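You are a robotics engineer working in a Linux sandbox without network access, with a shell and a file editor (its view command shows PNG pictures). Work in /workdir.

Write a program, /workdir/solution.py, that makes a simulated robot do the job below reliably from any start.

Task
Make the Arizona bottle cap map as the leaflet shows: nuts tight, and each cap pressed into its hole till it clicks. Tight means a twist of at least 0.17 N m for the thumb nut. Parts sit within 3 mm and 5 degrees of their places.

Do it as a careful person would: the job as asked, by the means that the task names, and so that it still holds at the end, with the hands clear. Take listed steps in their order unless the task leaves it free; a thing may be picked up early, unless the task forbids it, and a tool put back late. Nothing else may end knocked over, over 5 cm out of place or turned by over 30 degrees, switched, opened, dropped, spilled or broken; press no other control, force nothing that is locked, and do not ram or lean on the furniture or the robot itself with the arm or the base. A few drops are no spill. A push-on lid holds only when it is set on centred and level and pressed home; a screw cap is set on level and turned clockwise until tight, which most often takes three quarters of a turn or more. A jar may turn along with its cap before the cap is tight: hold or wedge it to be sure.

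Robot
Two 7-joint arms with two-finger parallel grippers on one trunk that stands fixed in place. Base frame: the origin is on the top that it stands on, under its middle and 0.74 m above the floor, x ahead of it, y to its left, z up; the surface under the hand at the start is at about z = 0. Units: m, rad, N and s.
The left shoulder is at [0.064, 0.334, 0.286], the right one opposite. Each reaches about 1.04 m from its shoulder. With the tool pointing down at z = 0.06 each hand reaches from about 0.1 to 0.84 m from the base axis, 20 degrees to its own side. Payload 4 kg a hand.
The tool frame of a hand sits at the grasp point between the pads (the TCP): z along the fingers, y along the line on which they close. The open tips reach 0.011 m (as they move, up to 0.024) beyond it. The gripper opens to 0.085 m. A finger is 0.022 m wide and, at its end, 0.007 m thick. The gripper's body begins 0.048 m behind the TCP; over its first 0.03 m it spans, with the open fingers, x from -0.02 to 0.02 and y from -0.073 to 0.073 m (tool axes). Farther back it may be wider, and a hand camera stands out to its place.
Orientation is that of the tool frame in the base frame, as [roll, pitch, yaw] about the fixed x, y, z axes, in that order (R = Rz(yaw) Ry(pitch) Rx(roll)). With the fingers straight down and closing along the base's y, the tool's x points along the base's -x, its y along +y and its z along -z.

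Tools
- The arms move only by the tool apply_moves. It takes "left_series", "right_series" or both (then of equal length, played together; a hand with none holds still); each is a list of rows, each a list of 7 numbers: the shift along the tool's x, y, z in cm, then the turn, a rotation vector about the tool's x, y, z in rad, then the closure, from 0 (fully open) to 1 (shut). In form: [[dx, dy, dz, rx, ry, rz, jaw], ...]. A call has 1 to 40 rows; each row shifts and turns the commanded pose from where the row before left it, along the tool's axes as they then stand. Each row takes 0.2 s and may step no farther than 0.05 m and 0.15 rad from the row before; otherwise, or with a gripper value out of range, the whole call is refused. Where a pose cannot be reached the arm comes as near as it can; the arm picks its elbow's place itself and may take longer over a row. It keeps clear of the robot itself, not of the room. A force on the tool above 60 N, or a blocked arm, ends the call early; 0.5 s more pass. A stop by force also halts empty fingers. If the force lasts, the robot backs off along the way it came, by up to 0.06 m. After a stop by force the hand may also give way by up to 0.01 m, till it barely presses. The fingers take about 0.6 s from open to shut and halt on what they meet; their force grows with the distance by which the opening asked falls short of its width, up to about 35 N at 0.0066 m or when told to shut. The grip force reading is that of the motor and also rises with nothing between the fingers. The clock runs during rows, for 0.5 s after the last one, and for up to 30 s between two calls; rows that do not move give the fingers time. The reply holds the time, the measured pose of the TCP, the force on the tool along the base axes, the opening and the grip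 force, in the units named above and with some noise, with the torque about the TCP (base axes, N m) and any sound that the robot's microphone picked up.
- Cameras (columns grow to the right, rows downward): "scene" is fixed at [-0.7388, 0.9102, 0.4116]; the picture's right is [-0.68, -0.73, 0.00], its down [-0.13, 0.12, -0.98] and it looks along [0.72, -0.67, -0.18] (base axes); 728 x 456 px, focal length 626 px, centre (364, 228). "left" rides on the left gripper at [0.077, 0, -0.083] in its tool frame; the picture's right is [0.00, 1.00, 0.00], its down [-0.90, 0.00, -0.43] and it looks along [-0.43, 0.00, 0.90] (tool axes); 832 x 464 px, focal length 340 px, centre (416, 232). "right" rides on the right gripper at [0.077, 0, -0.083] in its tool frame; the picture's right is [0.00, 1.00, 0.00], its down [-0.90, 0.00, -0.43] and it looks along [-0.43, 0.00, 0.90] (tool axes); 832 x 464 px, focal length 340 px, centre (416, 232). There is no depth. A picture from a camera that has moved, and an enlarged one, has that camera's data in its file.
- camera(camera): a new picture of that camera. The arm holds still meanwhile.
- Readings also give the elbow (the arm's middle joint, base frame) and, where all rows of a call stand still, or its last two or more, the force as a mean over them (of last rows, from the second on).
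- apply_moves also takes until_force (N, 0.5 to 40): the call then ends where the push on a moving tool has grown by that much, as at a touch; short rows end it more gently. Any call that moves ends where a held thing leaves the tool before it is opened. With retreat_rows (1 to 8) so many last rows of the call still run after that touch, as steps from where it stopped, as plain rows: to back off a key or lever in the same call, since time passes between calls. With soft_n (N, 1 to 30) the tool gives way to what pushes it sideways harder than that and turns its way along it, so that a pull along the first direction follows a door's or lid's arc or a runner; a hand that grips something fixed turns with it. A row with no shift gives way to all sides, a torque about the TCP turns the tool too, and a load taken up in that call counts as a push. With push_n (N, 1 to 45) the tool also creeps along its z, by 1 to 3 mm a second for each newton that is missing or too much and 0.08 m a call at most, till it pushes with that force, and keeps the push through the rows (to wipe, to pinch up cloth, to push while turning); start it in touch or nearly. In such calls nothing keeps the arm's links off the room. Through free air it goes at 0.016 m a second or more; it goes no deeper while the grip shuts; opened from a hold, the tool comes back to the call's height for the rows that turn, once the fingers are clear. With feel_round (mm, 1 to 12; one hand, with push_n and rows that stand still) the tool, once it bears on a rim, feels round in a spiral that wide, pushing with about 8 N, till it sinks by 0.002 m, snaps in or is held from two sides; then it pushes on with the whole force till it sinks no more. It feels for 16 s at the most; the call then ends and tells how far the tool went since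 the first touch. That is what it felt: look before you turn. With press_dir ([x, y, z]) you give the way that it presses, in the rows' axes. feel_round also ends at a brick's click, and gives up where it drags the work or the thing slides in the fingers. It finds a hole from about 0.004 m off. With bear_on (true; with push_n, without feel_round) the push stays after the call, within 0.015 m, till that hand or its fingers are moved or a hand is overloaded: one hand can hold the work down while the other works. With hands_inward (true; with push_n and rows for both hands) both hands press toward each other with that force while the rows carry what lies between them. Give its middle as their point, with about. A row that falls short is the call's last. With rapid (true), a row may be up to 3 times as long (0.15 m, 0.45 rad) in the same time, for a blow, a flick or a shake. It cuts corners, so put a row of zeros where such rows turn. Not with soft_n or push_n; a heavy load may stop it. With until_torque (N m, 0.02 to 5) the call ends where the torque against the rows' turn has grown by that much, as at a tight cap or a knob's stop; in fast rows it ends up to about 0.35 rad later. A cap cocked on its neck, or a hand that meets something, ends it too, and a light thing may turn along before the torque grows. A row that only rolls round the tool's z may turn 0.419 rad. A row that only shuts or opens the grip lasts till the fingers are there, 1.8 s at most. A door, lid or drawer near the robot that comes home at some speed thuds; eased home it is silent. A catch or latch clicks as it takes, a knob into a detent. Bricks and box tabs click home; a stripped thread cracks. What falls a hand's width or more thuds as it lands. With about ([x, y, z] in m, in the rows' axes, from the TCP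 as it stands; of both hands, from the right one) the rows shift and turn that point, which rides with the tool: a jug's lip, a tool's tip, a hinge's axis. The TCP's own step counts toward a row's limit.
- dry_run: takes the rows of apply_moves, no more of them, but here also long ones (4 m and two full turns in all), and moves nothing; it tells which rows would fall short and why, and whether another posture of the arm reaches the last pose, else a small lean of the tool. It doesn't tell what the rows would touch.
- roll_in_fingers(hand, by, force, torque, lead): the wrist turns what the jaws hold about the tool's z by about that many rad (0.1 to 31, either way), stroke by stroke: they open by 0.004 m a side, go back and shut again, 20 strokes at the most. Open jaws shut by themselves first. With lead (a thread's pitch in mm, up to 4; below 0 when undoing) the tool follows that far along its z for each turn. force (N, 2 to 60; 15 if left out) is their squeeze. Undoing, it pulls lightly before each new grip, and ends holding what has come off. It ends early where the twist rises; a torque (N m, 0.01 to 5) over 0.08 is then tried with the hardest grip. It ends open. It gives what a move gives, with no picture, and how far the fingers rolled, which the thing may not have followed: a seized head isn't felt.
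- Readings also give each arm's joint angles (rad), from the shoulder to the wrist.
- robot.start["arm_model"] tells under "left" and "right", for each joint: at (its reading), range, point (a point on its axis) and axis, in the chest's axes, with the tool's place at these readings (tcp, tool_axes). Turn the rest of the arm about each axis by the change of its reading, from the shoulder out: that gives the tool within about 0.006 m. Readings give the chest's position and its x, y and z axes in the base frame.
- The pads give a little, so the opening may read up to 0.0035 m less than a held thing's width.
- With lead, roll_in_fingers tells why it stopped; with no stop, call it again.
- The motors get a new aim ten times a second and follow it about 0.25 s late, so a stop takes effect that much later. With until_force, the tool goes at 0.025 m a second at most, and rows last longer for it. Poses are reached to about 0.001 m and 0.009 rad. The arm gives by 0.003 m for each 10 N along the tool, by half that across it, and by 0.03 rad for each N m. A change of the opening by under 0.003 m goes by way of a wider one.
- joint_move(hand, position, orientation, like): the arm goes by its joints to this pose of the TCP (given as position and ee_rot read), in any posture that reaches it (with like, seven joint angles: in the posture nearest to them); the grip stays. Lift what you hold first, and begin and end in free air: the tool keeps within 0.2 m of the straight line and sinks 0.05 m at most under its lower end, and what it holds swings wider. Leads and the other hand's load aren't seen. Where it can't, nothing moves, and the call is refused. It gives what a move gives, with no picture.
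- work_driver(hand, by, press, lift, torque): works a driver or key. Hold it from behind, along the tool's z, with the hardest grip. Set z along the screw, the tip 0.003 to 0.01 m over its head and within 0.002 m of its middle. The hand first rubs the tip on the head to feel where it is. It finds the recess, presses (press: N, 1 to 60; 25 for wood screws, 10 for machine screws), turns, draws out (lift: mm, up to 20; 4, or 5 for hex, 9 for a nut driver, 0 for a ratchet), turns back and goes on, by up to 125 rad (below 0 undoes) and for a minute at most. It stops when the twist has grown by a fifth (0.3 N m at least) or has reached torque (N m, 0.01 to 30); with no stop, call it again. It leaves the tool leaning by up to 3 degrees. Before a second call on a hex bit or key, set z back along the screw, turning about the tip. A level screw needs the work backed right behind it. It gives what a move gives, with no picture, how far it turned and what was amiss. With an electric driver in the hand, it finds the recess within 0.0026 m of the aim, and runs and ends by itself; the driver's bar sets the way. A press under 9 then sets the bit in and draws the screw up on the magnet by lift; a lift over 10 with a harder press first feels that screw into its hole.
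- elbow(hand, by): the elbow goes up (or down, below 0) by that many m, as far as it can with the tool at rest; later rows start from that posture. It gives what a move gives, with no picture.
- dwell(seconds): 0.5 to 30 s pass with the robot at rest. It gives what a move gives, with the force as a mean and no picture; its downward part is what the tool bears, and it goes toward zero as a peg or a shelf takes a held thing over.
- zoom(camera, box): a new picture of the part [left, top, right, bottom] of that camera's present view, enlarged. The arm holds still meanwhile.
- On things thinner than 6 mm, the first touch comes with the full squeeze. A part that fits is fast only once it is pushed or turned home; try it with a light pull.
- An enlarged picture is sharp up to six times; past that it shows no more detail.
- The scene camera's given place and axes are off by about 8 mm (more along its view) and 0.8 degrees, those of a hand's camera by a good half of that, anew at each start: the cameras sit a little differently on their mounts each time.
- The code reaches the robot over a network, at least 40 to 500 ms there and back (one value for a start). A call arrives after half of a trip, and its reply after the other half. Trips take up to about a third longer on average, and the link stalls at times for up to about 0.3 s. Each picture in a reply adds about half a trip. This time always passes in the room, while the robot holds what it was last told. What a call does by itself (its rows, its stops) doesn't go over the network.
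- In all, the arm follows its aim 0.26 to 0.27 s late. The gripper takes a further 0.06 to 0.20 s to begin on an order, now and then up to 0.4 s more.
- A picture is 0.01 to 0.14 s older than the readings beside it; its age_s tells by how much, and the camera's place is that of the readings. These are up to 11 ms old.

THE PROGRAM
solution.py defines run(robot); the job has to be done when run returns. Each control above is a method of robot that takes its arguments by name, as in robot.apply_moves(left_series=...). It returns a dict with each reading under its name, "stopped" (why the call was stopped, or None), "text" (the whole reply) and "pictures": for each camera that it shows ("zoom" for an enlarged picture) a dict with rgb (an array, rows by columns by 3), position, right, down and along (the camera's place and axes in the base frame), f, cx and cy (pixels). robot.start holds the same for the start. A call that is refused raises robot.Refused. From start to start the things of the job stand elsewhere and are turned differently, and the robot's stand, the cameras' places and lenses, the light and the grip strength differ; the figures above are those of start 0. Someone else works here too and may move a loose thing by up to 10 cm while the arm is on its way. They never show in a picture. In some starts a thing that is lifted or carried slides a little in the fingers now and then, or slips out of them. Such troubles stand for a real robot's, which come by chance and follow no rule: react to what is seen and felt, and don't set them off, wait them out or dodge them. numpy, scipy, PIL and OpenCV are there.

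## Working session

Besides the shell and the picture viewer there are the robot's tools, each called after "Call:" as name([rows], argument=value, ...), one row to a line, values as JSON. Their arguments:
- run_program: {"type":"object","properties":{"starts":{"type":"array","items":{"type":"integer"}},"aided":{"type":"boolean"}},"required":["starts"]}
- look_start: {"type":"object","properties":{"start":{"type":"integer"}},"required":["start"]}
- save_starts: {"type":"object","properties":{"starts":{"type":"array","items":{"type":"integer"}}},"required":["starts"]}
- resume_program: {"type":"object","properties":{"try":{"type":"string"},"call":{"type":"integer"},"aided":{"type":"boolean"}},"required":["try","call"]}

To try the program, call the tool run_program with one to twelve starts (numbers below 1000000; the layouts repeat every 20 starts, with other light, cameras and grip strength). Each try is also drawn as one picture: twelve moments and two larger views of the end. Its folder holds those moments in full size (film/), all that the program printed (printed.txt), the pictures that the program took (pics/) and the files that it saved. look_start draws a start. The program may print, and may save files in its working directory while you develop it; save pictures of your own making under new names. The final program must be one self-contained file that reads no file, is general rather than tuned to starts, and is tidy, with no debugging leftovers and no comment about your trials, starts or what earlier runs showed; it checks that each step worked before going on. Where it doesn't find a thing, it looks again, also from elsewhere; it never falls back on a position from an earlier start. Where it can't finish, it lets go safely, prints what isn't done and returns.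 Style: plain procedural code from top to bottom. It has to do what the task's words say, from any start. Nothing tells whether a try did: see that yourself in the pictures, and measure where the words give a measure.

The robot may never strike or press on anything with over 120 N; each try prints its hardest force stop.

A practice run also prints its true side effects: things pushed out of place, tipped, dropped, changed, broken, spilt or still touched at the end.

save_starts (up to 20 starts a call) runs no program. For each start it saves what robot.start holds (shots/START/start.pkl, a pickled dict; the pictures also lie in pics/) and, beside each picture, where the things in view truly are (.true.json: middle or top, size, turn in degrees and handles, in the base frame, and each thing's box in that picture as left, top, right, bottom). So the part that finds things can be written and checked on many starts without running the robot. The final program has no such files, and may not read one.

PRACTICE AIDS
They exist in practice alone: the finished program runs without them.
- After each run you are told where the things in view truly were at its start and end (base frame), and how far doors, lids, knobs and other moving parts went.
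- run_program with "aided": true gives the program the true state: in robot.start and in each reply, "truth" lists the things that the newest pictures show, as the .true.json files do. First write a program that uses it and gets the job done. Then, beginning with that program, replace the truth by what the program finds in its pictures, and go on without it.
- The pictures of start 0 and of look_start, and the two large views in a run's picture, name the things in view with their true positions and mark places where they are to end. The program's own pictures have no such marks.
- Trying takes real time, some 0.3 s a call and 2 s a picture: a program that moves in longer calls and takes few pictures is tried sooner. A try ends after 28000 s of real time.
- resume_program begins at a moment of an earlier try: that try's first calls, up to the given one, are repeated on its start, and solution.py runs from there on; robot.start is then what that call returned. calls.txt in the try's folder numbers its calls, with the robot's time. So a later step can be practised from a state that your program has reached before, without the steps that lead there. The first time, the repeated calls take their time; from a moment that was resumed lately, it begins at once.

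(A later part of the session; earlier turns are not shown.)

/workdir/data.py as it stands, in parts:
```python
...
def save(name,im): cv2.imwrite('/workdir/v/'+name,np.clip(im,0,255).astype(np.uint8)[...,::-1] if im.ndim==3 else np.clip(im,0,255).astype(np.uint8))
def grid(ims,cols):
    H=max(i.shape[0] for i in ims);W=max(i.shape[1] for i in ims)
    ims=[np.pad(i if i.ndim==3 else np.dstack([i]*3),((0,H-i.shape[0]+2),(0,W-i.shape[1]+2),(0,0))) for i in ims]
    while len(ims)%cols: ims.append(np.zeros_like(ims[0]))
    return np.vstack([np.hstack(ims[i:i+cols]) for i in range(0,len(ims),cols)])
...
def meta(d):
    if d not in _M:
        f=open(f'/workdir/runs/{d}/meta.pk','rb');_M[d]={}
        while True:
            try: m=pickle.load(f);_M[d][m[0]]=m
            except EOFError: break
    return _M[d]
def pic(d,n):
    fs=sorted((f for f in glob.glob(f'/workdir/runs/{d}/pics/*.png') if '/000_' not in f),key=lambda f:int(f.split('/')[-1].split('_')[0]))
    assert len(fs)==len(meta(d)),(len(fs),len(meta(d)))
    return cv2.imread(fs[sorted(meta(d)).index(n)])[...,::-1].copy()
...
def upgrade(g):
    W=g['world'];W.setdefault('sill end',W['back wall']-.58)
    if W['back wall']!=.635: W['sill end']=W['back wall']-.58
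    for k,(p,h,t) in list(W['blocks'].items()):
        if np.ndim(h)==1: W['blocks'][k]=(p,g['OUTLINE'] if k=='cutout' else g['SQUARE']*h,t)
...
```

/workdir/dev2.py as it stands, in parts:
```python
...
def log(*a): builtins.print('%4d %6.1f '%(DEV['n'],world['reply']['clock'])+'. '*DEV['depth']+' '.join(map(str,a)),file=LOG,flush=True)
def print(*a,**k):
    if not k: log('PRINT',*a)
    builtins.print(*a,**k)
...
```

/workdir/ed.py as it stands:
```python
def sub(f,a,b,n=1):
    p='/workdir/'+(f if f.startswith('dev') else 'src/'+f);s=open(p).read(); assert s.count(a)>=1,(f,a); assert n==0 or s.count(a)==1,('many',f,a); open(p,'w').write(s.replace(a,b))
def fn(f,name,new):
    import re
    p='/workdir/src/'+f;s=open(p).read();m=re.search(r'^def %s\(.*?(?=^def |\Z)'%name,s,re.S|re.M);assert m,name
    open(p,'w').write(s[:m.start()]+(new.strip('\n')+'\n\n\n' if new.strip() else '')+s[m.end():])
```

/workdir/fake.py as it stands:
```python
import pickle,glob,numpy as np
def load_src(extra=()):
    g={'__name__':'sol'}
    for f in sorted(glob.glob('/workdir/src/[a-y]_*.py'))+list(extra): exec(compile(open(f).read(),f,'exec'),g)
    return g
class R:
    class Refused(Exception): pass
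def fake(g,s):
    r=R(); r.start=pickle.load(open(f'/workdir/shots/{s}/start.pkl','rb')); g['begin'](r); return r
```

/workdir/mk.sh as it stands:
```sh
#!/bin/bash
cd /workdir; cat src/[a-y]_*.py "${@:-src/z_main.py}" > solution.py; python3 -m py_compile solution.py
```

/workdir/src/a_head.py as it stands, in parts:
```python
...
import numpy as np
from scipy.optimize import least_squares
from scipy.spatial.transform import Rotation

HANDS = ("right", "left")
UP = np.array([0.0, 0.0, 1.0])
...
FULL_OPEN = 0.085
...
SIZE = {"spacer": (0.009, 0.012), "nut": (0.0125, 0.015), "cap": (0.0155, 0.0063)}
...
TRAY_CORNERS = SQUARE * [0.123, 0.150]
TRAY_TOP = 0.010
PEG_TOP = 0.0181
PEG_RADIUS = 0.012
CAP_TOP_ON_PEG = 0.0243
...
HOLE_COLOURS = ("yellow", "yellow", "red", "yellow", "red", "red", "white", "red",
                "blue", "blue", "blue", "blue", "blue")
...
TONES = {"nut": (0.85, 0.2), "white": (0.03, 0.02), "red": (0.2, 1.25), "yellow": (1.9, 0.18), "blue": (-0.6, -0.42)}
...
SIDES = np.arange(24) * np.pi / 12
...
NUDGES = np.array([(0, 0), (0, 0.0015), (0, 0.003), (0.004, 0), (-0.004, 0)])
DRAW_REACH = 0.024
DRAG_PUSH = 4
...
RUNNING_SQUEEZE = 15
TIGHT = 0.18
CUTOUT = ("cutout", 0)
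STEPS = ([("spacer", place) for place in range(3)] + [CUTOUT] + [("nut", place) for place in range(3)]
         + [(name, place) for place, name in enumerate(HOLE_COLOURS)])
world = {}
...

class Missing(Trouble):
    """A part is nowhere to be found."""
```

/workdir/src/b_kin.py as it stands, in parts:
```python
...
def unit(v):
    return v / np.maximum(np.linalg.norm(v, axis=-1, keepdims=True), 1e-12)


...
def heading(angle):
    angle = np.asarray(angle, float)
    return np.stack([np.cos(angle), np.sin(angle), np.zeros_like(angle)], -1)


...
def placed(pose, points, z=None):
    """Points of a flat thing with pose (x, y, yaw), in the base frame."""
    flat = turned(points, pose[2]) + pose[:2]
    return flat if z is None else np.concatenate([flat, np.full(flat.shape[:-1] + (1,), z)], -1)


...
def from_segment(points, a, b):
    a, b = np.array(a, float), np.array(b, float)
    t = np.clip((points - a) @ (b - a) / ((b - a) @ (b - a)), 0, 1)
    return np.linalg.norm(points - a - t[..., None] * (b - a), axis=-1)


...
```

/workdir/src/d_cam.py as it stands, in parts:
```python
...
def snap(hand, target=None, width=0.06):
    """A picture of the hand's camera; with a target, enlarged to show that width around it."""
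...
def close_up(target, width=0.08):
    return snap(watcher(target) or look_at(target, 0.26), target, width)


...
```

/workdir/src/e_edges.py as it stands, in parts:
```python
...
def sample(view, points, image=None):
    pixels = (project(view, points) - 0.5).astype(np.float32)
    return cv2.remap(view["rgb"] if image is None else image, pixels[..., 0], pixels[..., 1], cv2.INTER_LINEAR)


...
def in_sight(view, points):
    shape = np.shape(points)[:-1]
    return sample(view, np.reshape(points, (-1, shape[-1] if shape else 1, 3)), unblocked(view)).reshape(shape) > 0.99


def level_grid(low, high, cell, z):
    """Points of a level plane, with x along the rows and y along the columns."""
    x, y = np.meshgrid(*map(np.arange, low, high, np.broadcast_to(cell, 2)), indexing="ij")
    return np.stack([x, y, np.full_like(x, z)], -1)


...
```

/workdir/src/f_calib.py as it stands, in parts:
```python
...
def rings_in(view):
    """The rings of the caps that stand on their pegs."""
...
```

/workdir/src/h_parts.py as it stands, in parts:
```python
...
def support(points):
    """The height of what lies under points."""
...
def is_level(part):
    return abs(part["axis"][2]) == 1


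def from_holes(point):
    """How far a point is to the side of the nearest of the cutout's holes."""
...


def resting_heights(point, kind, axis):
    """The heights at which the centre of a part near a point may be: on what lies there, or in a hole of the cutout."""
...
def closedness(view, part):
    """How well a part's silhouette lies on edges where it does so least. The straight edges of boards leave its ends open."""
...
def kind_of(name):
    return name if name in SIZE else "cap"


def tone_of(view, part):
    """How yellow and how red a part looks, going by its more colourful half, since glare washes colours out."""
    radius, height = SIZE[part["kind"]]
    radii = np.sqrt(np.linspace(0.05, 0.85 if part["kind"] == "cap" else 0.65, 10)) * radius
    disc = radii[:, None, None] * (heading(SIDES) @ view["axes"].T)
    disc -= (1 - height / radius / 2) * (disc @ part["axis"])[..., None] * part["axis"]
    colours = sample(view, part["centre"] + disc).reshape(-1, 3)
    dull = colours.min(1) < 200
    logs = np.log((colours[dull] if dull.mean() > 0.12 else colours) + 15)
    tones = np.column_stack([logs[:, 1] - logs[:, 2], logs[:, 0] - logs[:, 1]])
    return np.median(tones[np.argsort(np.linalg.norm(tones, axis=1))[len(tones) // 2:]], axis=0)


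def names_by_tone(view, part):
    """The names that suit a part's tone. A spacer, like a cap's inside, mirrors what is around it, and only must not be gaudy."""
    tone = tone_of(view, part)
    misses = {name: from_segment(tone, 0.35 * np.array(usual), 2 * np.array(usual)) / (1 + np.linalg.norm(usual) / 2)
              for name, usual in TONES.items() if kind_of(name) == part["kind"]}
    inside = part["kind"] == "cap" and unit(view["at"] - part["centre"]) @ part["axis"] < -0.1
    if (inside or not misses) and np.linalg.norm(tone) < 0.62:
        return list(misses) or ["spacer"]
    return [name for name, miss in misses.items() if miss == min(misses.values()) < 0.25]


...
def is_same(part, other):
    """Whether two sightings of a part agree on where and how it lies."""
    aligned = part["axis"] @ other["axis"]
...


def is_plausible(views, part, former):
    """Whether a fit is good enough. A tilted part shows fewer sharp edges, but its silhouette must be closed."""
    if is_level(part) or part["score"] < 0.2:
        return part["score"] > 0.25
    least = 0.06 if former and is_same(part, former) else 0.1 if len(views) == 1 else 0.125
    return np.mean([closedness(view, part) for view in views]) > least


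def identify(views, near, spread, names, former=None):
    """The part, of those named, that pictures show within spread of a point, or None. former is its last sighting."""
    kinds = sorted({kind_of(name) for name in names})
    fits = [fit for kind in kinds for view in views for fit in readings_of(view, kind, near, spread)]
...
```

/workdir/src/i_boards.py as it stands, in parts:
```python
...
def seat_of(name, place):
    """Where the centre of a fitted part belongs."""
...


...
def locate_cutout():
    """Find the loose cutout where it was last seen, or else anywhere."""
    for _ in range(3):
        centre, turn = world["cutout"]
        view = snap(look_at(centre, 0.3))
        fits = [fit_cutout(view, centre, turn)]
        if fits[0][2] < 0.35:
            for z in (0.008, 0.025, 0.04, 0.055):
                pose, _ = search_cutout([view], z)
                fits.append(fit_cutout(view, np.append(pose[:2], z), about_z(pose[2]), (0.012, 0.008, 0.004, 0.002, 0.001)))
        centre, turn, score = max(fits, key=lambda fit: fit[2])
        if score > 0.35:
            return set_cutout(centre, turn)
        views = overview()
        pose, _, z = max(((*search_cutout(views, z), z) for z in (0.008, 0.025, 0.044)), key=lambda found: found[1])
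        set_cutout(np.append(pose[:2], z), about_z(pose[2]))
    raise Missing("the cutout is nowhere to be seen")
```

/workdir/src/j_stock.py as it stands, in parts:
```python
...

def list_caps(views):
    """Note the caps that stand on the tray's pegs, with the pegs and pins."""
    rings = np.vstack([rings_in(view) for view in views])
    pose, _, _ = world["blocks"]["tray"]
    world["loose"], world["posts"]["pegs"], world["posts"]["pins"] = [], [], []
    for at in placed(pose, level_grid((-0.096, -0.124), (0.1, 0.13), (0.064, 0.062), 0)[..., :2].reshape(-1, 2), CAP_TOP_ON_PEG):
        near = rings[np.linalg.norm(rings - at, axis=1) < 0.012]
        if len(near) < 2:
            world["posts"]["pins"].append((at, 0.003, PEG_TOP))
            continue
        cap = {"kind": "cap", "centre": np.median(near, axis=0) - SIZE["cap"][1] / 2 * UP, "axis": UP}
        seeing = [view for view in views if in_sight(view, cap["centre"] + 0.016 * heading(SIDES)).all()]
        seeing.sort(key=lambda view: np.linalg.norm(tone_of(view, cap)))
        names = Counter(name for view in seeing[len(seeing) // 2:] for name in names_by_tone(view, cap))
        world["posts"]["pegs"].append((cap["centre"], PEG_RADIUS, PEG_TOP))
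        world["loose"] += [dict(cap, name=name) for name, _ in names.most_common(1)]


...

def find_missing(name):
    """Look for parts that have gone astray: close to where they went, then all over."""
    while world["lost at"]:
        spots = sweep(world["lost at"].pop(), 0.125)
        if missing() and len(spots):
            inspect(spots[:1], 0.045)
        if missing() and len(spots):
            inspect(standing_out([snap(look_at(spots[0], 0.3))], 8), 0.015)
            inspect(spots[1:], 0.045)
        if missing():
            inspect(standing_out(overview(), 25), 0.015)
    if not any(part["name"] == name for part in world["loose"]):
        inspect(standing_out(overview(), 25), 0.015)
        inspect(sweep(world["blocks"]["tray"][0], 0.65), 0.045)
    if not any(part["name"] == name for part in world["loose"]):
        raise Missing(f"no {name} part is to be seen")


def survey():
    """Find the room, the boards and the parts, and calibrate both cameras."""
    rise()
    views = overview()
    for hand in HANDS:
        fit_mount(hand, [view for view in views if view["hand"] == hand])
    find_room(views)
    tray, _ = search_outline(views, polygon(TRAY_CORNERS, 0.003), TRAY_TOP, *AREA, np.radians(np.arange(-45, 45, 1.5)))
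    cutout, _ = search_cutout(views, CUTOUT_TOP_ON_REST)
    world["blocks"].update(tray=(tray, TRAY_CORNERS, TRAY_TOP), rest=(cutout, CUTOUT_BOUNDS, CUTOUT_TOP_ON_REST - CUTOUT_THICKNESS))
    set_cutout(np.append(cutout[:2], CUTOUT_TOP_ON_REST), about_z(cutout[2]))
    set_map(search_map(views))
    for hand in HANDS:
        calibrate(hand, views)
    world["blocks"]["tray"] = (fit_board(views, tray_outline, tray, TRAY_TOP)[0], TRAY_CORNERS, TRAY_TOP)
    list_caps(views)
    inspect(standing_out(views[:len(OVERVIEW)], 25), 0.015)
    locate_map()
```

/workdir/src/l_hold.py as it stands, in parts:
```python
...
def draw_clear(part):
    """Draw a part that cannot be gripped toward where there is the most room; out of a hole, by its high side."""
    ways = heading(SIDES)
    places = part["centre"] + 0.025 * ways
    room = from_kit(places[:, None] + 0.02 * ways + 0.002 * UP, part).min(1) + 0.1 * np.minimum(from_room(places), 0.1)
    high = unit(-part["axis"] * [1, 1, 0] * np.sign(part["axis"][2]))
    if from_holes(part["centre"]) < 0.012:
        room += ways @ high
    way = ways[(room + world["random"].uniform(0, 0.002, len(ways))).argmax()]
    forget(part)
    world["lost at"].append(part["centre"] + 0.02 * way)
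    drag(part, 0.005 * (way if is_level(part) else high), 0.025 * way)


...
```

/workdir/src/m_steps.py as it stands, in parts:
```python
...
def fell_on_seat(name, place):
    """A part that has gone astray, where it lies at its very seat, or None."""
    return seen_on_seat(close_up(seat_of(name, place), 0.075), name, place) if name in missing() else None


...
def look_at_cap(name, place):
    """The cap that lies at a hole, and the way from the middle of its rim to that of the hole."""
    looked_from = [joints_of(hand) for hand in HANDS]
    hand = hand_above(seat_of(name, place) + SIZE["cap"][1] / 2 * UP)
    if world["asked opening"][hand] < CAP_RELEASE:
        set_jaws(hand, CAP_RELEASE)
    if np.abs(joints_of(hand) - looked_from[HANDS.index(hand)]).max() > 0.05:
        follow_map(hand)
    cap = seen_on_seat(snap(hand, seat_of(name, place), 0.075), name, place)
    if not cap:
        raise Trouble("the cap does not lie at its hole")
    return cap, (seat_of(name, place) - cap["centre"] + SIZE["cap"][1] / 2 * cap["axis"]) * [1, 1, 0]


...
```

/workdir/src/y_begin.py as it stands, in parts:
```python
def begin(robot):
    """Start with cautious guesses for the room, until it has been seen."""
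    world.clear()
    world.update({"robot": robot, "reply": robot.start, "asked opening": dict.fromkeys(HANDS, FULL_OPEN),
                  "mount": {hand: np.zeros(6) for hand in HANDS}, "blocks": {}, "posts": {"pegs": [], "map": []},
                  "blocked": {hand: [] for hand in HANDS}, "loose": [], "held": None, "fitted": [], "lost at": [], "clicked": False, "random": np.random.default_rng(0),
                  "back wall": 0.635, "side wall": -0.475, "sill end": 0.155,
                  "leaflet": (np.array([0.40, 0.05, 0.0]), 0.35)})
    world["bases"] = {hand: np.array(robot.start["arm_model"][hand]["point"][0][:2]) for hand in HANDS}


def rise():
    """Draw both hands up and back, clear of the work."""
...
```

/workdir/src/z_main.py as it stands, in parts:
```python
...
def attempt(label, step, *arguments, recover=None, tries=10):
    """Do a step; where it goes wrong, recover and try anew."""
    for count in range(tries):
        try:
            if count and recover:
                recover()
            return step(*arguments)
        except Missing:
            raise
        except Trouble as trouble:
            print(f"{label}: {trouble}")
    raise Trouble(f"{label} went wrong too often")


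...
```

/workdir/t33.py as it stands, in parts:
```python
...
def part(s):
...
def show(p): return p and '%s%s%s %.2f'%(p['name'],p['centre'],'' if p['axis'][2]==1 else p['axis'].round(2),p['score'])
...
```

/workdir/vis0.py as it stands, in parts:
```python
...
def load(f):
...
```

View /workdir/runs/041_start20/film.png

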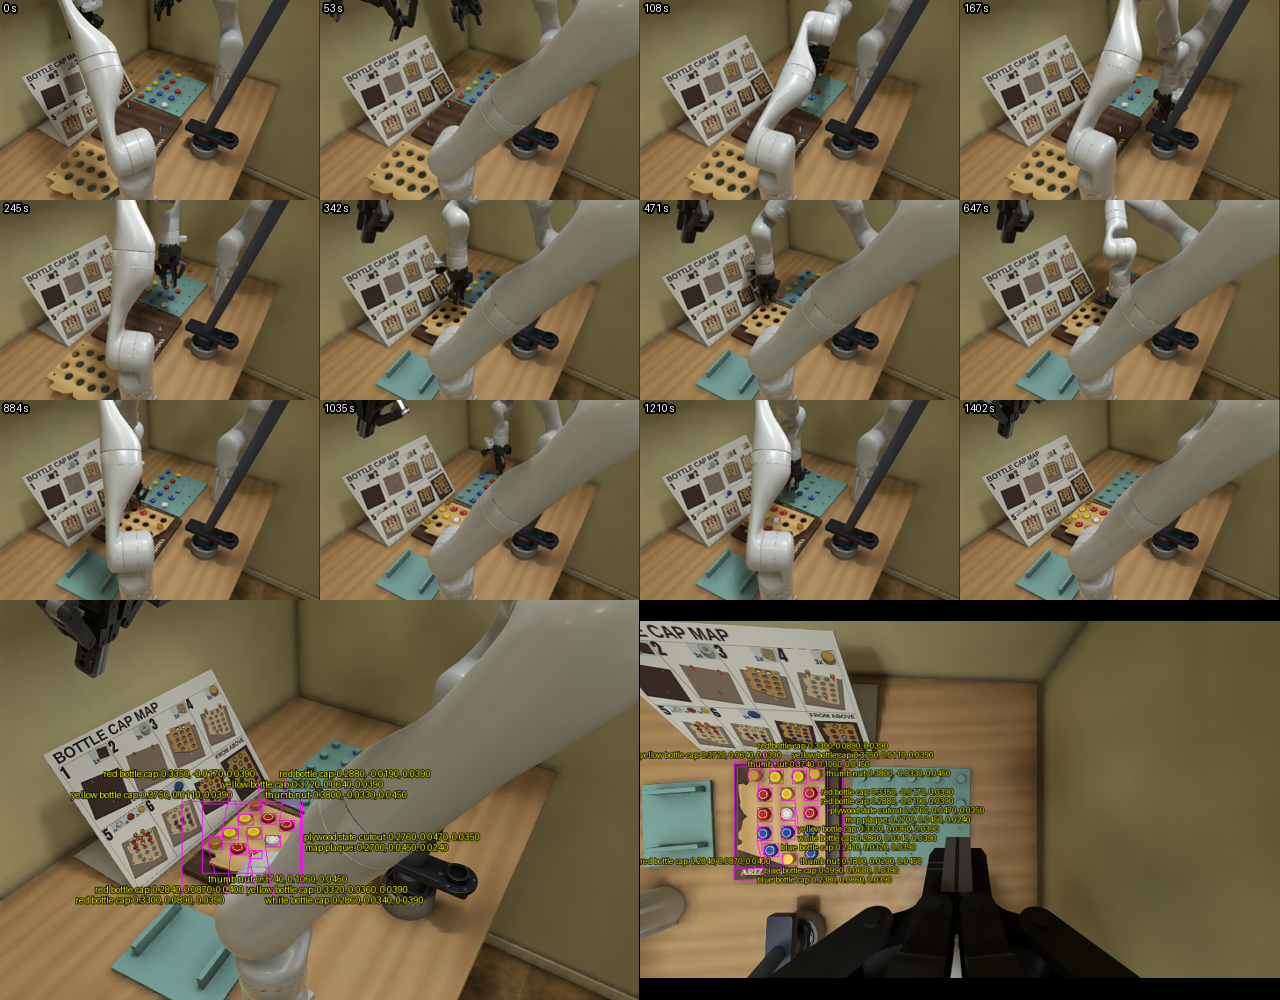

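Call:
save_starts(starts=[1010,1030,1050,1070,1090,1110,1130,1150,1170,1190,1210,1230,1250,1270,1290,1310,1330,1350,1370,1390])

```text
shots/1010: start.pkl, pics/000_scene.true.json, pics/000_right.true.json, pics/000_left.true.json
shots/1030: start.pkl, pics/000_scene.true.json, pics/000_right.true.json, pics/000_left.true.json
shots/1050: start.pkl, pics/000_scene.true.json, pics/000_right.true.json, pics/000_left.true.json
shots/1070: start.pkl, pics/000_scene.true.json, pics/000_right.true.json, pics/000_left.true.json
shots/1090: start.pkl, pics/000_scene.true.json, pics/000_right.true.json, pics/000_left.true.json
shots/1110: start.pkl, pics/000_scene.true.json, pics/000_right.true.json, pics/000_left.true.json
shots/1130: start.pkl, pics/000_scene.true.json, pics/000_right.true.json, pics/000_left.true.json
shots/1150: start.pkl, pics/000_scene.true.json, pics/000_right.true.json, pics/000_left.true.json
shots/1170: start.pkl, pics/000_scene.true.json, pics/000_right.true.json, pics/000_left.true.json
shots/1190: start.pkl, pics/000_scene.true.json, pics/000_right.true.json, pics/000_left.true.json
shots/1210: start.pkl, pics/000_scene.true.json, pics/000_right.true.json, pics/000_left.true.json
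shots/1230: start.pkl, pics/000_scene.true.json, pics/000_right.true.json, pics/000_left.true.json
shots/1250: start.pkl, pics/000_scene.true.json, pics/000_right.true.json, pics/000_left.true.json
shots/1270: start.pkl, pics/000_scene.true.json, pics/000_right.true.json, pics/000_left.true.json
shots/1290: start.pkl, pics/000_scene.true.json, pics/000_right.true.json, pics/000_left.true.json
shots/1310: start.pkl, pics/000_scene.true.json, pics/000_right.true.json, pics/000_left.true.json
shots/1330: start.pkl, pics/000_scene.true.json, pics/000_right.true.json, pics/000_left.true.json
shots/1350: start.pkl, pics/000_scene.true.json, pics/000_right.true.json, pics/000_left.true.json
shots/1370: start.pkl, pics/000_scene.true.json, pics/000_right.true.json, pics/000_left.true.json
shots/1390: start.pkl, pics/000_scene.true.json, pics/000_right.true.json, pics/000_left.true.json
```

```bash
cd /workdir && cat > /tmp/a.py <<'E'
from data import *
ims=[]
for s in range(1010,1400,20):
    for h in ('left','right'):
        im=cv2.imread(f'shots/{s}/pics/000_{h}.png')[...,::-1]; ims.append(cv2.resize(im,None,fx=.24,fy=.24,interpolation=cv2.INTER_AREA))
save('a.png',grid(ims,8))
E
./py /tmp/a.py
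```

```text
(no output)
```

View /workdir/v/a.png

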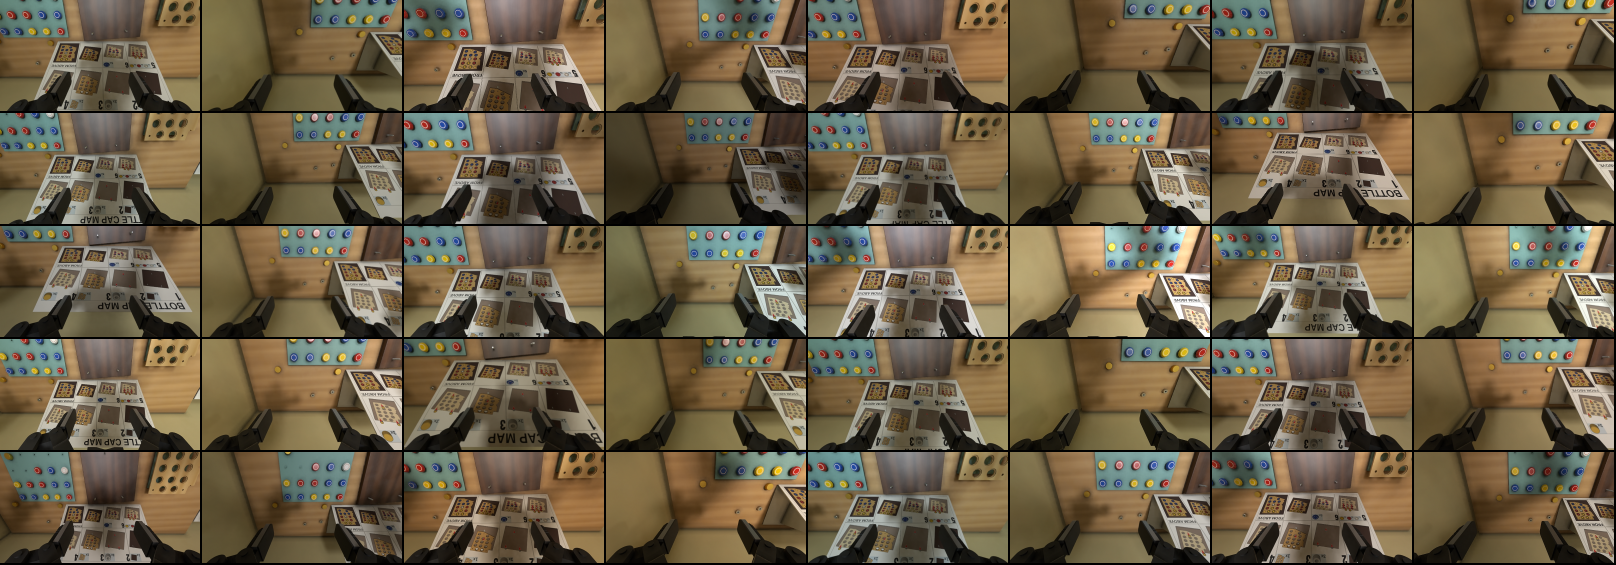

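Call:
save_starts(starts=[2000,2001,2002,2003,2004,2005,2006,2007,2008,2009,2010,2011,2012,2013,2014,2015,2016,2017,2018,2019])

```text
shots/2000: start.pkl, pics/000_scene.true.json, pics/000_right.true.json, pics/000_left.true.json
shots/2001: start.pkl, pics/000_scene.true.json, pics/000_right.true.json, pics/000_left.true.json
shots/2002: start.pkl, pics/000_scene.true.json, pics/000_right.true.json, pics/000_left.true.json
shots/2003: start.pkl, pics/000_scene.true.json, pics/000_right.true.json, pics/000_left.true.json
shots/2004: start.pkl, pics/000_scene.true.json, pics/000_right.true.json, pics/000_left.true.json
shots/2005: start.pkl, pics/000_scene.true.json, pics/000_right.true.json, pics/000_left.true.json
shots/2006: start.pkl, pics/000_scene.true.json, pics/000_right.true.json, pics/000_left.true.json
shots/2007: start.pkl, pics/000_scene.true.json, pics/000_right.true.json, pics/000_left.true.json
shots/2008: start.pkl, pics/000_scene.true.json, pics/000_right.true.json, pics/000_left.true.json
shots/2009: start.pkl, pics/000_scene.true.json, pics/000_right.true.json, pics/000_left.true.json
shots/2010: start.pkl, pics/000_scene.true.json, pics/000_right.true.json, pics/000_left.true.json
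shots/2011: start.pkl, pics/000_scene.true.json, pics/000_right.true.json, pics/000_left.true.json
shots/2012: start.pkl, pics/000_scene.true.json, pics/000_right.true.json, pics/000_left.true.json
shots/2013: start.pkl, pics/000_scene.true.json, pics/000_right.true.json, pics/000_left.true.json
shots/2014: start.pkl, pics/000_scene.true.json, pics/000_right.true.json, pics/000_left.true.json
shots/2015: start.pkl, pics/000_scene.true.json, pics/000_right.true.json, pics/000_left.true.json
shots/2016: start.pkl, pics/000_scene.true.json, pics/000_right.true.json, pics/000_left.true.json
shots/2017: start.pkl, pics/000_scene.true.json, pics/000_right.true.json, pics/000_left.true.json
shots/2018: start.pkl, pics/000_scene.true.json, pics/000_right.true.json, pics/000_left.true.json
shots/2019: start.pkl, pics/000_scene.true.json, pics/000_right.true.json, pics/000_left.true.json
```

Call:
save_starts(starts=[2020,2021,2022,2023,2024,2025,2026,2027,2028,2029,2030,2031,2032,2033,2034,2035,2036,2037,2038,2039])

```text
shots/2020: start.pkl, pics/000_scene.true.json, pics/000_right.true.json, pics/000_left.true.json
shots/2021: start.pkl, pics/000_scene.true.json, pics/000_right.true.json, pics/000_left.true.json
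shots/2022: start.pkl, pics/000_scene.true.json, pics/000_right.true.json, pics/000_left.true.json
shots/2023: start.pkl, pics/000_scene.true.json, pics/000_right.true.json, pics/000_left.true.json
shots/2024: start.pkl, pics/000_scene.true.json, pics/000_right.true.json, pics/000_left.true.json
shots/2025: start.pkl, pics/000_scene.true.json, pics/000_right.true.json, pics/000_left.true.json
shots/2026: start.pkl, pics/000_scene.true.json, pics/000_right.true.json, pics/000_left.true.json
shots/2027: start.pkl, pics/000_scene.true.json, pics/000_right.true.json, pics/000_left.true.json
shots/2028: start.pkl, pics/000_scene.true.json, pics/000_right.true.json, pics/000_left.true.json
shots/2029: start.pkl, pics/000_scene.true.json, pics/000_right.true.json, pics/000_left.true.json
shots/2030: start.pkl, pics/000_scene.true.json, pics/000_right.true.json, pics/000_left.true.json
shots/2031: start.pkl, pics/000_scene.true.json, pics/000_right.true.json, pics/000_left.true.json
shots/2032: start.pkl, pics/000_scene.true.json, pics/000_right.true.json, pics/000_left.true.json
shots/2033: start.pkl, pics/000_scene.true.json, pics/000_right.true.json, pics/000_left.true.json
shots/2034: start.pkl, pics/000_scene.true.json, pics/000_right.true.json, pics/000_left.true.json
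shots/2035: start.pkl, pics/000_scene.true.json, pics/000_right.true.json, pics/000_left.true.json
shots/2036: start.pkl, pics/000_scene.true.json, pics/000_right.true.json, pics/000_left.true.json
shots/2037: start.pkl, pics/000_scene.true.json, pics/000_right.true.json, pics/000_left.true.json
shots/2038: start.pkl, pics/000_scene.true.json, pics/000_right.true.json, pics/000_left.true.json
shots/2039: start.pkl, pics/000_scene.true.json, pics/000_right.true.json, pics/000_left.true.json
```

Call:
save_starts(starts=[2040,2041,2042,2043,2044,2045,2046,2047,2048,2049,2050,2051,2052,2053,2054,2055,2056,2057,2058,2059])

```text
shots/2040: start.pkl, pics/000_scene.true.json, pics/000_right.true.json, pics/000_left.true.json
shots/2041: start.pkl, pics/000_scene.true.json, pics/000_right.true.json, pics/000_left.true.json
shots/2042: start.pkl, pics/000_scene.true.json, pics/000_right.true.json, pics/000_left.true.json
shots/2043: start.pkl, pics/000_scene.true.json, pics/000_right.true.json, pics/000_left.true.json
shots/2044: start.pkl, pics/000_scene.true.json, pics/000_right.true.json, pics/000_left.true.json
shots/2045: start.pkl, pics/000_scene.true.json, pics/000_right.true.json, pics/000_left.true.json
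shots/2046: start.pkl, pics/000_scene.true.json, pics/000_right.true.json, pics/000_left.true.json
shots/2047: start.pkl, pics/000_scene.true.json, pics/000_right.true.json, pics/000_left.true.json
shots/2048: start.pkl, pics/000_scene.true.json, pics/000_right.true.json, pics/000_left.true.json
shots/2049: start.pkl, pics/000_scene.true.json, pics/000_right.true.json, pics/000_left.true.json
shots/2050: start.pkl, pics/000_scene.true.json, pics/000_right.true.json, pics/000_left.true.json
shots/2051: start.pkl, pics/000_scene.true.json, pics/000_right.true.json, pics/000_left.true.json
shots/2052: start.pkl, pics/000_scene.true.json, pics/000_right.true.json, pics/000_left.true.json
shots/2053: start.pkl, pics/000_scene.true.json, pics/000_right.true.json, pics/000_left.true.json
shots/2054: start.pkl, pics/000_scene.true.json, pics/000_right.true.json, pics/000_left.true.json
shots/2055: start.pkl, pics/000_scene.true.json, pics/000_right.true.json, pics/000_left.true.json
shots/2056: start.pkl, pics/000_scene.true.json, pics/000_right.true.json, pics/000_left.true.json
shots/2057: start.pkl, pics/000_scene.true.json, pics/000_right.true.json, pics/000_left.true.json
shots/2058: start.pkl, pics/000_scene.true.json, pics/000_right.true.json, pics/000_left.true.json
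shots/2059: start.pkl, pics/000_scene.true.json, pics/000_right.true.json, pics/000_left.true.json
```

```bash
cd /workdir && cat > camq.py <<'E'
from data import *
import os
R=[]
for s in sorted(int(x) for x in os.listdir('shots') if x.isdigit()):
    for h in ('left','right'):
        im=cv2.imread(f'shots/{s}/pics/000_{h}.png')[...,::-1].astype(np.float32)
        L=np.log(im+15); y=L[...,1]-L[...,2]; r=L[...,0]-L[...,1]
        gy=im[...,1]; hp=gy-cv2.GaussianBlur(gy,(0,0),1.5); noise=np.median(np.abs(hp))/.6745/np.median(gy)*100
        g1=np.hypot(*np.gradient(cv2.GaussianBlur(gy,(0,0),.5))); g2=np.hypot(*np.gradient(cv2.GaussianBlur(gy,(0,0),2)))
        m=g2>np.percentile(g2,97); sharp=np.percentile(g1[m],95)/np.percentile(g2[m],95)
        dark=(gy<np.percentile(gy[400:],25))&(np.arange(464)[:,None]>380)
        R.append((s,h,np.percentile(gy,75),np.median(y[dark]),np.median(r[dark]),np.percentile(r,80),noise,sharp,(im.max(-1)>250).mean()*100))
A=np.array([r[2:] for r in R]); A[:,0]=np.log(A[:,0])
Z=np.zeros_like(A)
for h in('left','right'):
    k=np.array([r[1]==h for r in R]); med=np.median(A[k],0); mad=np.median(np.abs(A[k]-med),0)/.6745+[0,0,0,0,0,0,1]; Z[k]=(A[k]-med)/mad; print(h,med,mad)
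out=[(r,z) for r,z in zip(R,Z) if np.abs(z).max()>3]
for r,z in out: print(r[0],r[1],np.round(r[2:],2),z.round(1))
print(len(R))
ims=[]
for r,z in out:
    im=cv2.resize(cv2.imread(f'shots/{r[0]}/pics/000_{r[1]}.png')[...,::-1],None,fx=.3,fy=.3,interpolation=cv2.INTER_AREA); cv2.putText(im,'%d%s'%(r[0],r[1][0]),(3,14),0,.5,(0,255,0),1); ims.append(im)
save('a.png',grid(ims,6))
E
./py camq.py
```

```text
left [4.8442 0.1459 0.0785 0.2283 1.167  2.5372 0.0185] [0.117  0.0314 0.0318 0.0345 0.1074 0.2995 1.0275]
right [4.7749 0.1967 0.078  0.221  0.9571 2.5495 0.0758] [0.1259 0.0392 0.0304 0.0264 0.1146 0.3461 1.1123]
11 right [102.     0.18   0.14   0.3    1.06   2.76   0.04] [-1.2 -0.4  2.1  3.   0.9  0.6 -0. ]
1110 right [78.    0.1   0.05  0.23  1.59  2.36  0.  ] [-3.3 -2.5 -0.8  0.2  5.5 -0.5 -0.1]
1190 right [135.     0.15   0.     0.14   1.     2.83   0.22] [ 1.  -1.3 -2.6 -3.1  0.3  0.8  0.1]
1210 right [167.     0.15   0.08   0.22   0.88   2.72   6.49] [ 2.7 -1.1  0.1 -0.  -0.7  0.5  5.8]
2032 right [134.     0.2    0.     0.13   0.84   3.33   0.19] [ 1.   0.2 -2.6 -3.3 -1.   2.3  0.1]
2036 left [99.    0.1   0.03  0.21  1.5   2.45  0.  ] [-2.1 -1.4 -1.5 -0.6  3.1 -0.3 -0. ]
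2050 right [155.     0.2    0.09   0.23   0.79   2.44   4.09] [ 2.1  0.2  0.4  0.5 -1.4 -0.3  3.6]
200
```

View /workdir/v/a.png

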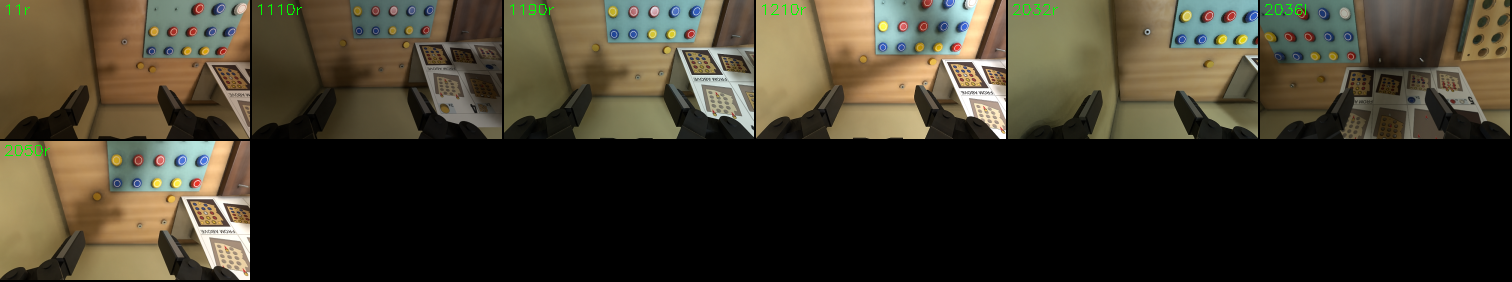

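```bash
cd /workdir && cat ed.py && cat > /tmp/e.py <<'E'
from ed import *
sub('a_head.py','from scipy.optimize import least_squares\n','from scipy.optimize import least_squares, linear_sum_assignment\n')
sub('a_head.py','TRAY_TOP = 0.010\n','TRAY_TOP = 0.010\nTRAY_COLOUR = np.array([0.775, 1.0, 0.95])\n')
sub('a_head.py','DRAW_REACH = 0.024','DRAW_REACH = 0.032')
sub('a_head.py','''class Missing(Trouble):
    """A part is nowhere to be found."""''','''class Hopeless(Trouble):
    """Trying a step again would not help."""''')
sub('a_head.py','TIGHT = 0.18\n','TIGHT = 0.18\nSTEP_TIME = 1500\n')
sub('i_boards.py','raise Missing(','raise Hopeless(')
sub('j_stock.py','raise Missing(','raise Hopeless(')
sub('z_main.py','except Missing:','except Hopeless:')
sub('z_main.py','''    for count in range(tries):
        try:
            if count and recover:''','''    world["step began"] = world["reply"]["clock"]
    for count in range(tries):
        try:
            if count and recover:''')
sub('l_hold.py','''        find_missing(name)
''','''        if world["reply"]["clock"] > world["step began"] + STEP_TIME:
            raise Hopeless(f"the {name} part cannot be got into place")
        find_missing(name)
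''')
sub('h_parts.py','''    logs = np.log((colours[dull] if dull.mean() > 0.12 else colours) + 15)
''','''    logs = np.log((colours[dull] if dull.mean() > 0.12 else colours) * world["gains"][view["hand"]] + 15)
''')
fn('h_parts.py','names_by_tone','''def tone_miss(tone, name):
    """How far a tone is from those that a part of that name can have."""
    usual = np.array(TONES[name])
    return from_segment(tone, 0.35 * usual, 2 * usual) / (1 + np.linalg.norm(usual) / 2)


def names_by_tone(view, part):
    """The names that suit a part's tone. A spacer, like a cap's inside, mirrors what is around it, and only must not be gaudy."""
    tone, facing = tone_of(view, part), unit(view["at"] - part["centre"]) @ part["axis"]
    misses = {name: tone_miss(tone, name) for name in TONES if kind_of(name) == part["kind"]}
    if np.linalg.norm(tone) < 0.62 and (not misses or part["kind"] == "cap" and facing < -0.1):
        return list(misses) or ["spacer"]
    if part["kind"] == "cap" and facing < -0.6:
        return []
    return [name for name, miss in misses.items() if miss == min(misses.values()) < 0.25]
''')
fn('h_parts.py','is_plausible','''def is_plausible(views, part, former):
    """Whether a fit is good enough. A tilted part shows fewer sharp edges, but its silhouette must be closed.

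    Print that looks like a part is told by its height, which is too low for anything that lies there."""
    if part["centre"][2] < min(resting_heights(part["centre"], part["kind"], part["axis"])) - 0.0045:
        return False
    if is_level(part) or part["score"] < 0.2:
        return part["score"] > 0.25
    least = 0.06 if former and is_same(part, former) else 0.1 if len(views) == 1 else 0.125
    return np.mean([closedness(view, part) for view in views]) > least
''')
fn('j_stock.py','list_caps','''def balance(hand, views):
    """Find the gains that undo the colour cast of a hand's camera, from how it shows the tray."""
    points = placed(world["blocks"]["tray"][0], level_grid(*(0.9 * TRAY_CORNERS[::2]), 0.01, 0)[..., :2], TRAY_TOP)
    colours = np.vstack([sample(view, points)[in_sight(view, points)] for view in views if view["hand"] == hand]) + 1
    world["gains"][hand] = TRAY_COLOUR / np.median(colours / colours[:, 1:2], axis=0)


def usual_tone(views, cap):
    """The tone of a cap in the more colourful half of the pictures that show it."""
    tones = [tone_of(view, cap) for view in views if in_sight(view, cap["centre"] + 0.01 * heading(SIDES)).all()]
    return np.median(sorted(tones, key=np.linalg.norm)[len(tones) // 2:], axis=0)


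def list_caps(views):
    """Note the tray's pegs and pins, and the caps on the pegs, sharing out among them the colours that the kit holds."""
    rings = np.vstack([rings_in(view) for view in views])
    pose, caps, pins = world["blocks"]["tray"][0], [], []
    for at in placed(pose, TRAY_PLACES, CAP_TOP_ON_PEG):
        near = rings[np.linalg.norm(rings - at, axis=1) < 0.012]
        if len(near) < 2:
            pins.append((at, 0.003, PEG_TOP))
        else:
            caps.append({"kind": "cap", "centre": np.median(near, axis=0) - SIZE["cap"][1] / 2 * UP, "axis": UP})
    misses = [[tone_miss(tone, name) for name in HOLE_COLOURS] for tone in (usual_tone(views, cap) for cap in caps)]
    pairs = zip(*linear_sum_assignment(np.reshape(misses, (len(caps), len(HOLE_COLOURS)))))
    world["loose"] = [dict(caps[i], name=HOLE_COLOURS[colour]) for i, colour in pairs]
    world["posts"].update(pins=pins, pegs=[(cap["centre"], PEG_RADIUS, PEG_TOP) for cap in caps])
''')
sub('a_head.py','PEG_TOP = 0.0181\n','TRAY_PLACES = np.array([(0.064 * row - 0.096, 0.062 * column - 0.124) for row in range(4) for column in range(5)])\nPEG_TOP = 0.0181\n')
sub('j_stock.py','''    list_caps(views)
''','''    for hand in HANDS:
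        balance(hand, views)
    list_caps(views)
''')
sub('m_steps.py','close_up(seat_of(name, place), 0.075)','close_up(seat_of(name, place), 0.09)')
sub('m_steps.py','snap(hand, seat_of(name, place), 0.075)','snap(hand, seat_of(name, place), 0.09)')
sub('l_hold.py','''    high = unit(-part''','''    room -= 0.015 * (support(places) < support(part["centre"]))
    high = unit(-part''')
fn('y_begin.py','begin','''def begin(robot):
    """Start with cautious guesses for the room, until it has been seen."""
    world.clear()
    world.update({"robot": robot, "reply": robot.start, "random": np.random.default_rng(0),
                  "bases": {hand: np.array(robot.start["arm_model"][hand]["point"][0][:2]) for hand in HANDS},
                  "mount": {hand: np.zeros(6) for hand in HANDS}, "gains": {hand: np.ones(3) for hand in HANDS},
                  "asked opening": dict.fromkeys(HANDS, FULL_OPEN), "blocked": {hand: [] for hand in HANDS},
                  "blocks": {}, "posts": {"pegs": [], "map": []}, "loose": [], "fitted": [], "lost at": [],
                  "held": None, "clicked": False,
                  "back wall": 0.635, "side wall": -0.475, "sill end": 0.155,
                  "leaflet": (np.array([0.40, 0.05, 0.0]), 0.35)})
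''')
E
./py /tmp/e.py && ./mk.sh && python3 und.py; cat fake.py
```

```text
def sub(f,a,b,n=1):
    p='/workdir/'+(f if f.startswith('dev') else 'src/'+f);s=open(p).read(); assert s.count(a)>=1,(f,a); assert n==0 or s.count(a)==1,('many',f,a); open(p,'w').write(s.replace(a,b))
def fn(f,name,new):
    import re
    p='/workdir/src/'+f;s=open(p).read();m=re.search(r'^def %s\(.*?(?=^def |\Z)'%name,s,re.S|re.M);assert m,name
    open(p,'w').write(s[:m.start()]+(new.strip('\n')+'\n\n\n' if new.strip() else '')+s[m.end():])
unused ['run']
import pickle,glob,numpy as np
def load_src(extra=()):
    g={'__name__':'sol'}
    for f in sorted(glob.glob('/workdir/src/[a-y]_*.py'))+list(extra): exec(compile(open(f).read(),f,'exec'),g)
    return g
class R:
    class Refused(Exception): pass
def fake(g,s):
    r=R(); r.start=pickle.load(open(f'/workdir/shots/{s}/start.pkl','rb')); g['begin'](r); return r
```

```bash
cd /workdir && cat > /tmp/b.py <<'E'
from t33 import *; import t33; g=t33.g=load_src()
cv2.setNumThreads(1)
def survey_views(d):
    M=meta(d); n0=next(n for n in M if M[n][3]['loose']); ns=[n for n in M if n<n0]
    at(g,d,n0); W=g['world']
    return W,[g['as_view'](M[n][1],dict(M[n][2],rgb=pic(d,n)),M[n][3]['reply'][M[n][1]+'_gripper_width']) for n in ns]
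def job(d):
    W,views=survey_views(d); old=list(W['loose'])
    for h in g['HANDS']: g['balance'](h,views)
    g['list_caps'](views); gains=dict(W['gains'])
    diff=[(a['name'],b['name']) for a,b in zip(old,W['loose']) if a['name']!=b['name'] or np.linalg.norm(a['centre']-b['centre'])>.001]
    T={}
    for c in W['loose']: T.setdefault(c['name'],[]).append(g['usual_tone'](views,c))
    return gains,'%s n %d diff %s gains %s %s '%(d,len(W['loose']),diff,gains['left'].round(2),gains['right'].round(2))+' '.join('%s%s'%(k[0],np.mean(v,0).round(2)) for k,v in sorted(T.items()))
if __name__=='__main__':
    D=[d.split('/')[-1] for d in sorted(glob.glob('runs/041_*'))]
    R=Pool(2).map(job,D)
    for r in R: print(r[1])
    pickle.dump({d:r[0] for d,r in zip(D,R)},open('gains.pkl','wb'))
    for D in sorted(glob.glob('runs/0[34]*')):
        d=D.split('/')[-1]
        if d<'038': continue
        for l in open(D+'/log.txt'):
            m=re.search(r'identify \[V\d+,V(\d+)\].* -> (.*)',l)
            if m and part(m[2]):
                p=part(m[2]); st=meta(d)[int(m[1])][3]; g['world'].update(st); upgrade(g)
                dz=p['centre'][2]-min(g['resting_heights'](p['centre'],p['kind'],p['axis']))
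                if dz<-.002: print(d,m[1],show(p),'%.4f'%dz)
E
./py /tmp/b.py
```

```text
041_start20 n 13 diff [] gains [1.08 1.   0.98] [0.98 1.   1.04] b[-0.57 -0.4 ] r[0.2  1.12] w[0.05 0.08] y[1.69 0.19]
041_start21 n 13 diff [] gains [0.99 1.   1.02] [0.95 1.   1.02] b[-0.59 -0.38] r[0.23 1.15] w[0.08 0.09] y[1.75 0.18]
041_start22 n 13 diff [] gains [1. 1. 1.] [0.97 1.   1.01] b[-0.58 -0.39] r[0.2  1.14] w[0.06 0.06] y[1.68 0.19]
041_start23 n 13 diff [] gains [0.95 1.   1.08] [0.92 1.   1.07] b[-0.58 -0.38] r[0.23 1.16] w[0.07 0.02] y[1.81 0.18]
041_start24 n 13 diff [] gains [0.99 1.   1.07] [0.98 1.   1.02] b[-0.57 -0.38] r[0.22 1.12] w[0.08 0.07] y[1.71 0.18]
041_start25 n 13 diff [] gains [1.02 1.   0.95] [1.   1.   0.96] b[-0.59 -0.43] r[0.18 1.17] w[0.09 0.09] y[1.61 0.17]
041_start26 n 13 diff [] gains [0.96 1.   0.98] [0.98 1.   0.98] b[-0.58 -0.4 ] r[0.19 1.11] w[ 0.06 -0.05] y[1.65 0.15]
041_start27 n 13 diff [] gains [0.96 1.   1.04] [0.95 1.   1.03] b[-0.59 -0.42] r[0.23 1.16] w[0.05 0.05] y[1.74 0.17]
041_start28 n 13 diff [] gains [1.03 1.   0.98] [1.05 1.   0.97] b[-0.56 -0.38] r[0.17 1.11] w[0.06 0.08] y[1.63 0.19]
041_start29 n 13 diff [] gains [0.97 1.   1.07] [1.02 1.   1.  ] b[-0.59 -0.41] r[0.23 1.17] w[0.07 0.08] y[1.75 0.18]
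041_start30 n 13 diff [('red', 'white')] gains [0.78 1.   1.18] [1.03 1.   1.01] b[-0.58 -0.37] r[0.24 1.14] w[0.07 0.05] y[1.77 0.18]
041_start31 n 13 diff [] gains [1.01 1.   0.98] [1.   1.   0.99] b[-0.57 -0.4 ] r[0.18 1.11] w[0.06 0.06] y[1.62 0.18]
039_start1 406 yellow[ 0.4613 -0.1077  0.0067][ 1.    0.   -0.08] 0.27 -0.0085
039_start2 329 yellow[ 0.5111 -0.1373  0.008 ][-1.   -0.   -0.01] 0.32 -0.0075
039_start2 422 yellow[0.4343 0.0343 0.0339][ 0.65 -0.44  0.63] 0.34 -0.0051
039_start2 582 yellow[0.4312 0.0337 0.0321][-0. -0. -1.] 0.31 -0.0069
039_start2 587 yellow[0.4345 0.0343 0.0335][ 0.6  -0.38  0.7 ] 0.44 -0.0055
039_start2 745 yellow[0.5219 0.134  0.0071][ 0.96 -0.01  0.27] 0.41 -0.0087
039_start2 763 yellow[ 0.2699 -0.0475  0.0298][-0.03 -0.93 -0.36] 0.35 -0.0035
039_start2 795 yellow[ 0.2562 -0.1803  0.0127][-0.93  0.    0.36] 0.27 -0.0029
040_start5 101 blue[ 0.2963 -0.0093  0.0077][0.07 0.91 0.4 ] 0.27 -0.0077
041_start30 51 spacer[0.1948 0.1866 0.0183][0.99 0.08 0.13] 0.25 -0.0113
041_start30 95 spacer[0.1962 0.1871 0.0211][-0.93 -0.07  0.36] 0.29 -0.0093
041_start30 1253 white[0.2948 0.08   0.0364][-0. -0. -1.] 0.39 -0.0047
041_start30 1554 white[0.2432 0.075  0.0354][-0. -0. -1.] 0.44 -0.0036
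```

```bash
cd /workdir && cat > /tmp/a.py <<'E'
from t33 import *; import t33; g=t33.g=load_src()
ims=[]
for d,n,c in (('039_start1',406,(.4613,-.1077)),('039_start2',329,(.511,-.137)),('039_start2',422,(.434,.034)),('039_start2',587,(.434,.034)),('039_start2',745,(.522,.134)),('040_start5',101,(.296,-.009))):
    print(d,n,[(t['name'][:8],t['centre'],t['tilt']) for t in meta(d)[n][4] or [] if np.linalg.norm(np.subtract(t['centre'][:2],c))<.025])
    ims.append(cv2.resize(pic(d,n),None,fx=.4,fy=.4,interpolation=cv2.INTER_AREA))
save('a.png',grid(ims,3))
E
./py /tmp/a.py
```

```text
039_start1 406 []
039_start2 329 []
039_start2 422 [('yellow b', [0.435, 0.035, 0.034], 50)]
039_start2 587 [('yellow b', [0.435, 0.034, 0.033], 45)]
039_start2 745 []
040_start5 101 []
```

View /workdir/v/a.png

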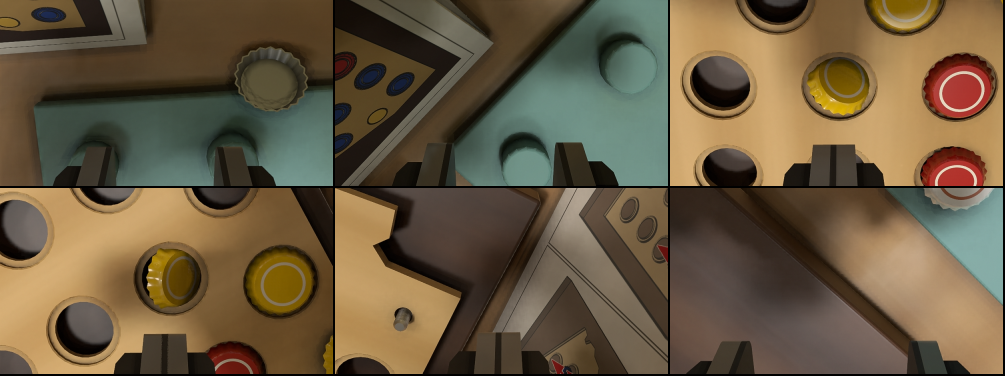

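```bash
cd /workdir && cat > /tmp/e.py <<'E'
from ed import *
sub('h_parts.py','''    if part["centre"][2] < min(resting_heights(part["centre"], part["kind"], part["axis"])) - 0.0045:
        return False
''','''    centre = part["centre"]
    if from_holes(centre) > 0.012 and centre[2] < min(resting_heights(centre, part["kind"], part["axis"])) - 0.0045:
        return False
''')
E
./py /tmp/e.py; python3 - <<'E'
s=open('/workdir/data.py').read()
s+='''
_at2=at
_G=pickle.load(open('/workdir/gains.pkl','rb'))
def at(g,d,n):
    v=_at2(g,d,n)
    if d in _G: g['world']['gains']=_G[d]
    return v
'''
open('/workdir/data.py','w').write(s)
s=open('/workdir/t33.py').read().replace("c,.024,","c,.032,")
open('/workdir/t33.py','w').write(s)
E
time timeout 500 python3 t33.py seat,inspect '041_start*' | cut -c1-170
```

```text
multiprocessing.pool.RemoteTraceback: 
"""
Traceback (most recent call last):
  File "/workdir/t33.py", line 18, in one
    m=re.search(r'seen_on_seat V(\d+) (\w+) (\d+)',l);n=int(m[1]);mode='seat'
                                                            ~^^^
TypeError: 'NoneType' object is not subscriptable
"""

The above exception was the direct cause of the following exception:

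Traceback (most recent call last):
  File "/workdir/t33.py", line 28, in <module>
    R=[r for r in Pool(2).map(one,A,8) if r]
                  ~~~~~~~~~~~^^^^^^^^^
TypeError: 'NoneType' object is not subscriptable

real	5m56.688s
user	11m39.193s
sys	0m2.446s
```

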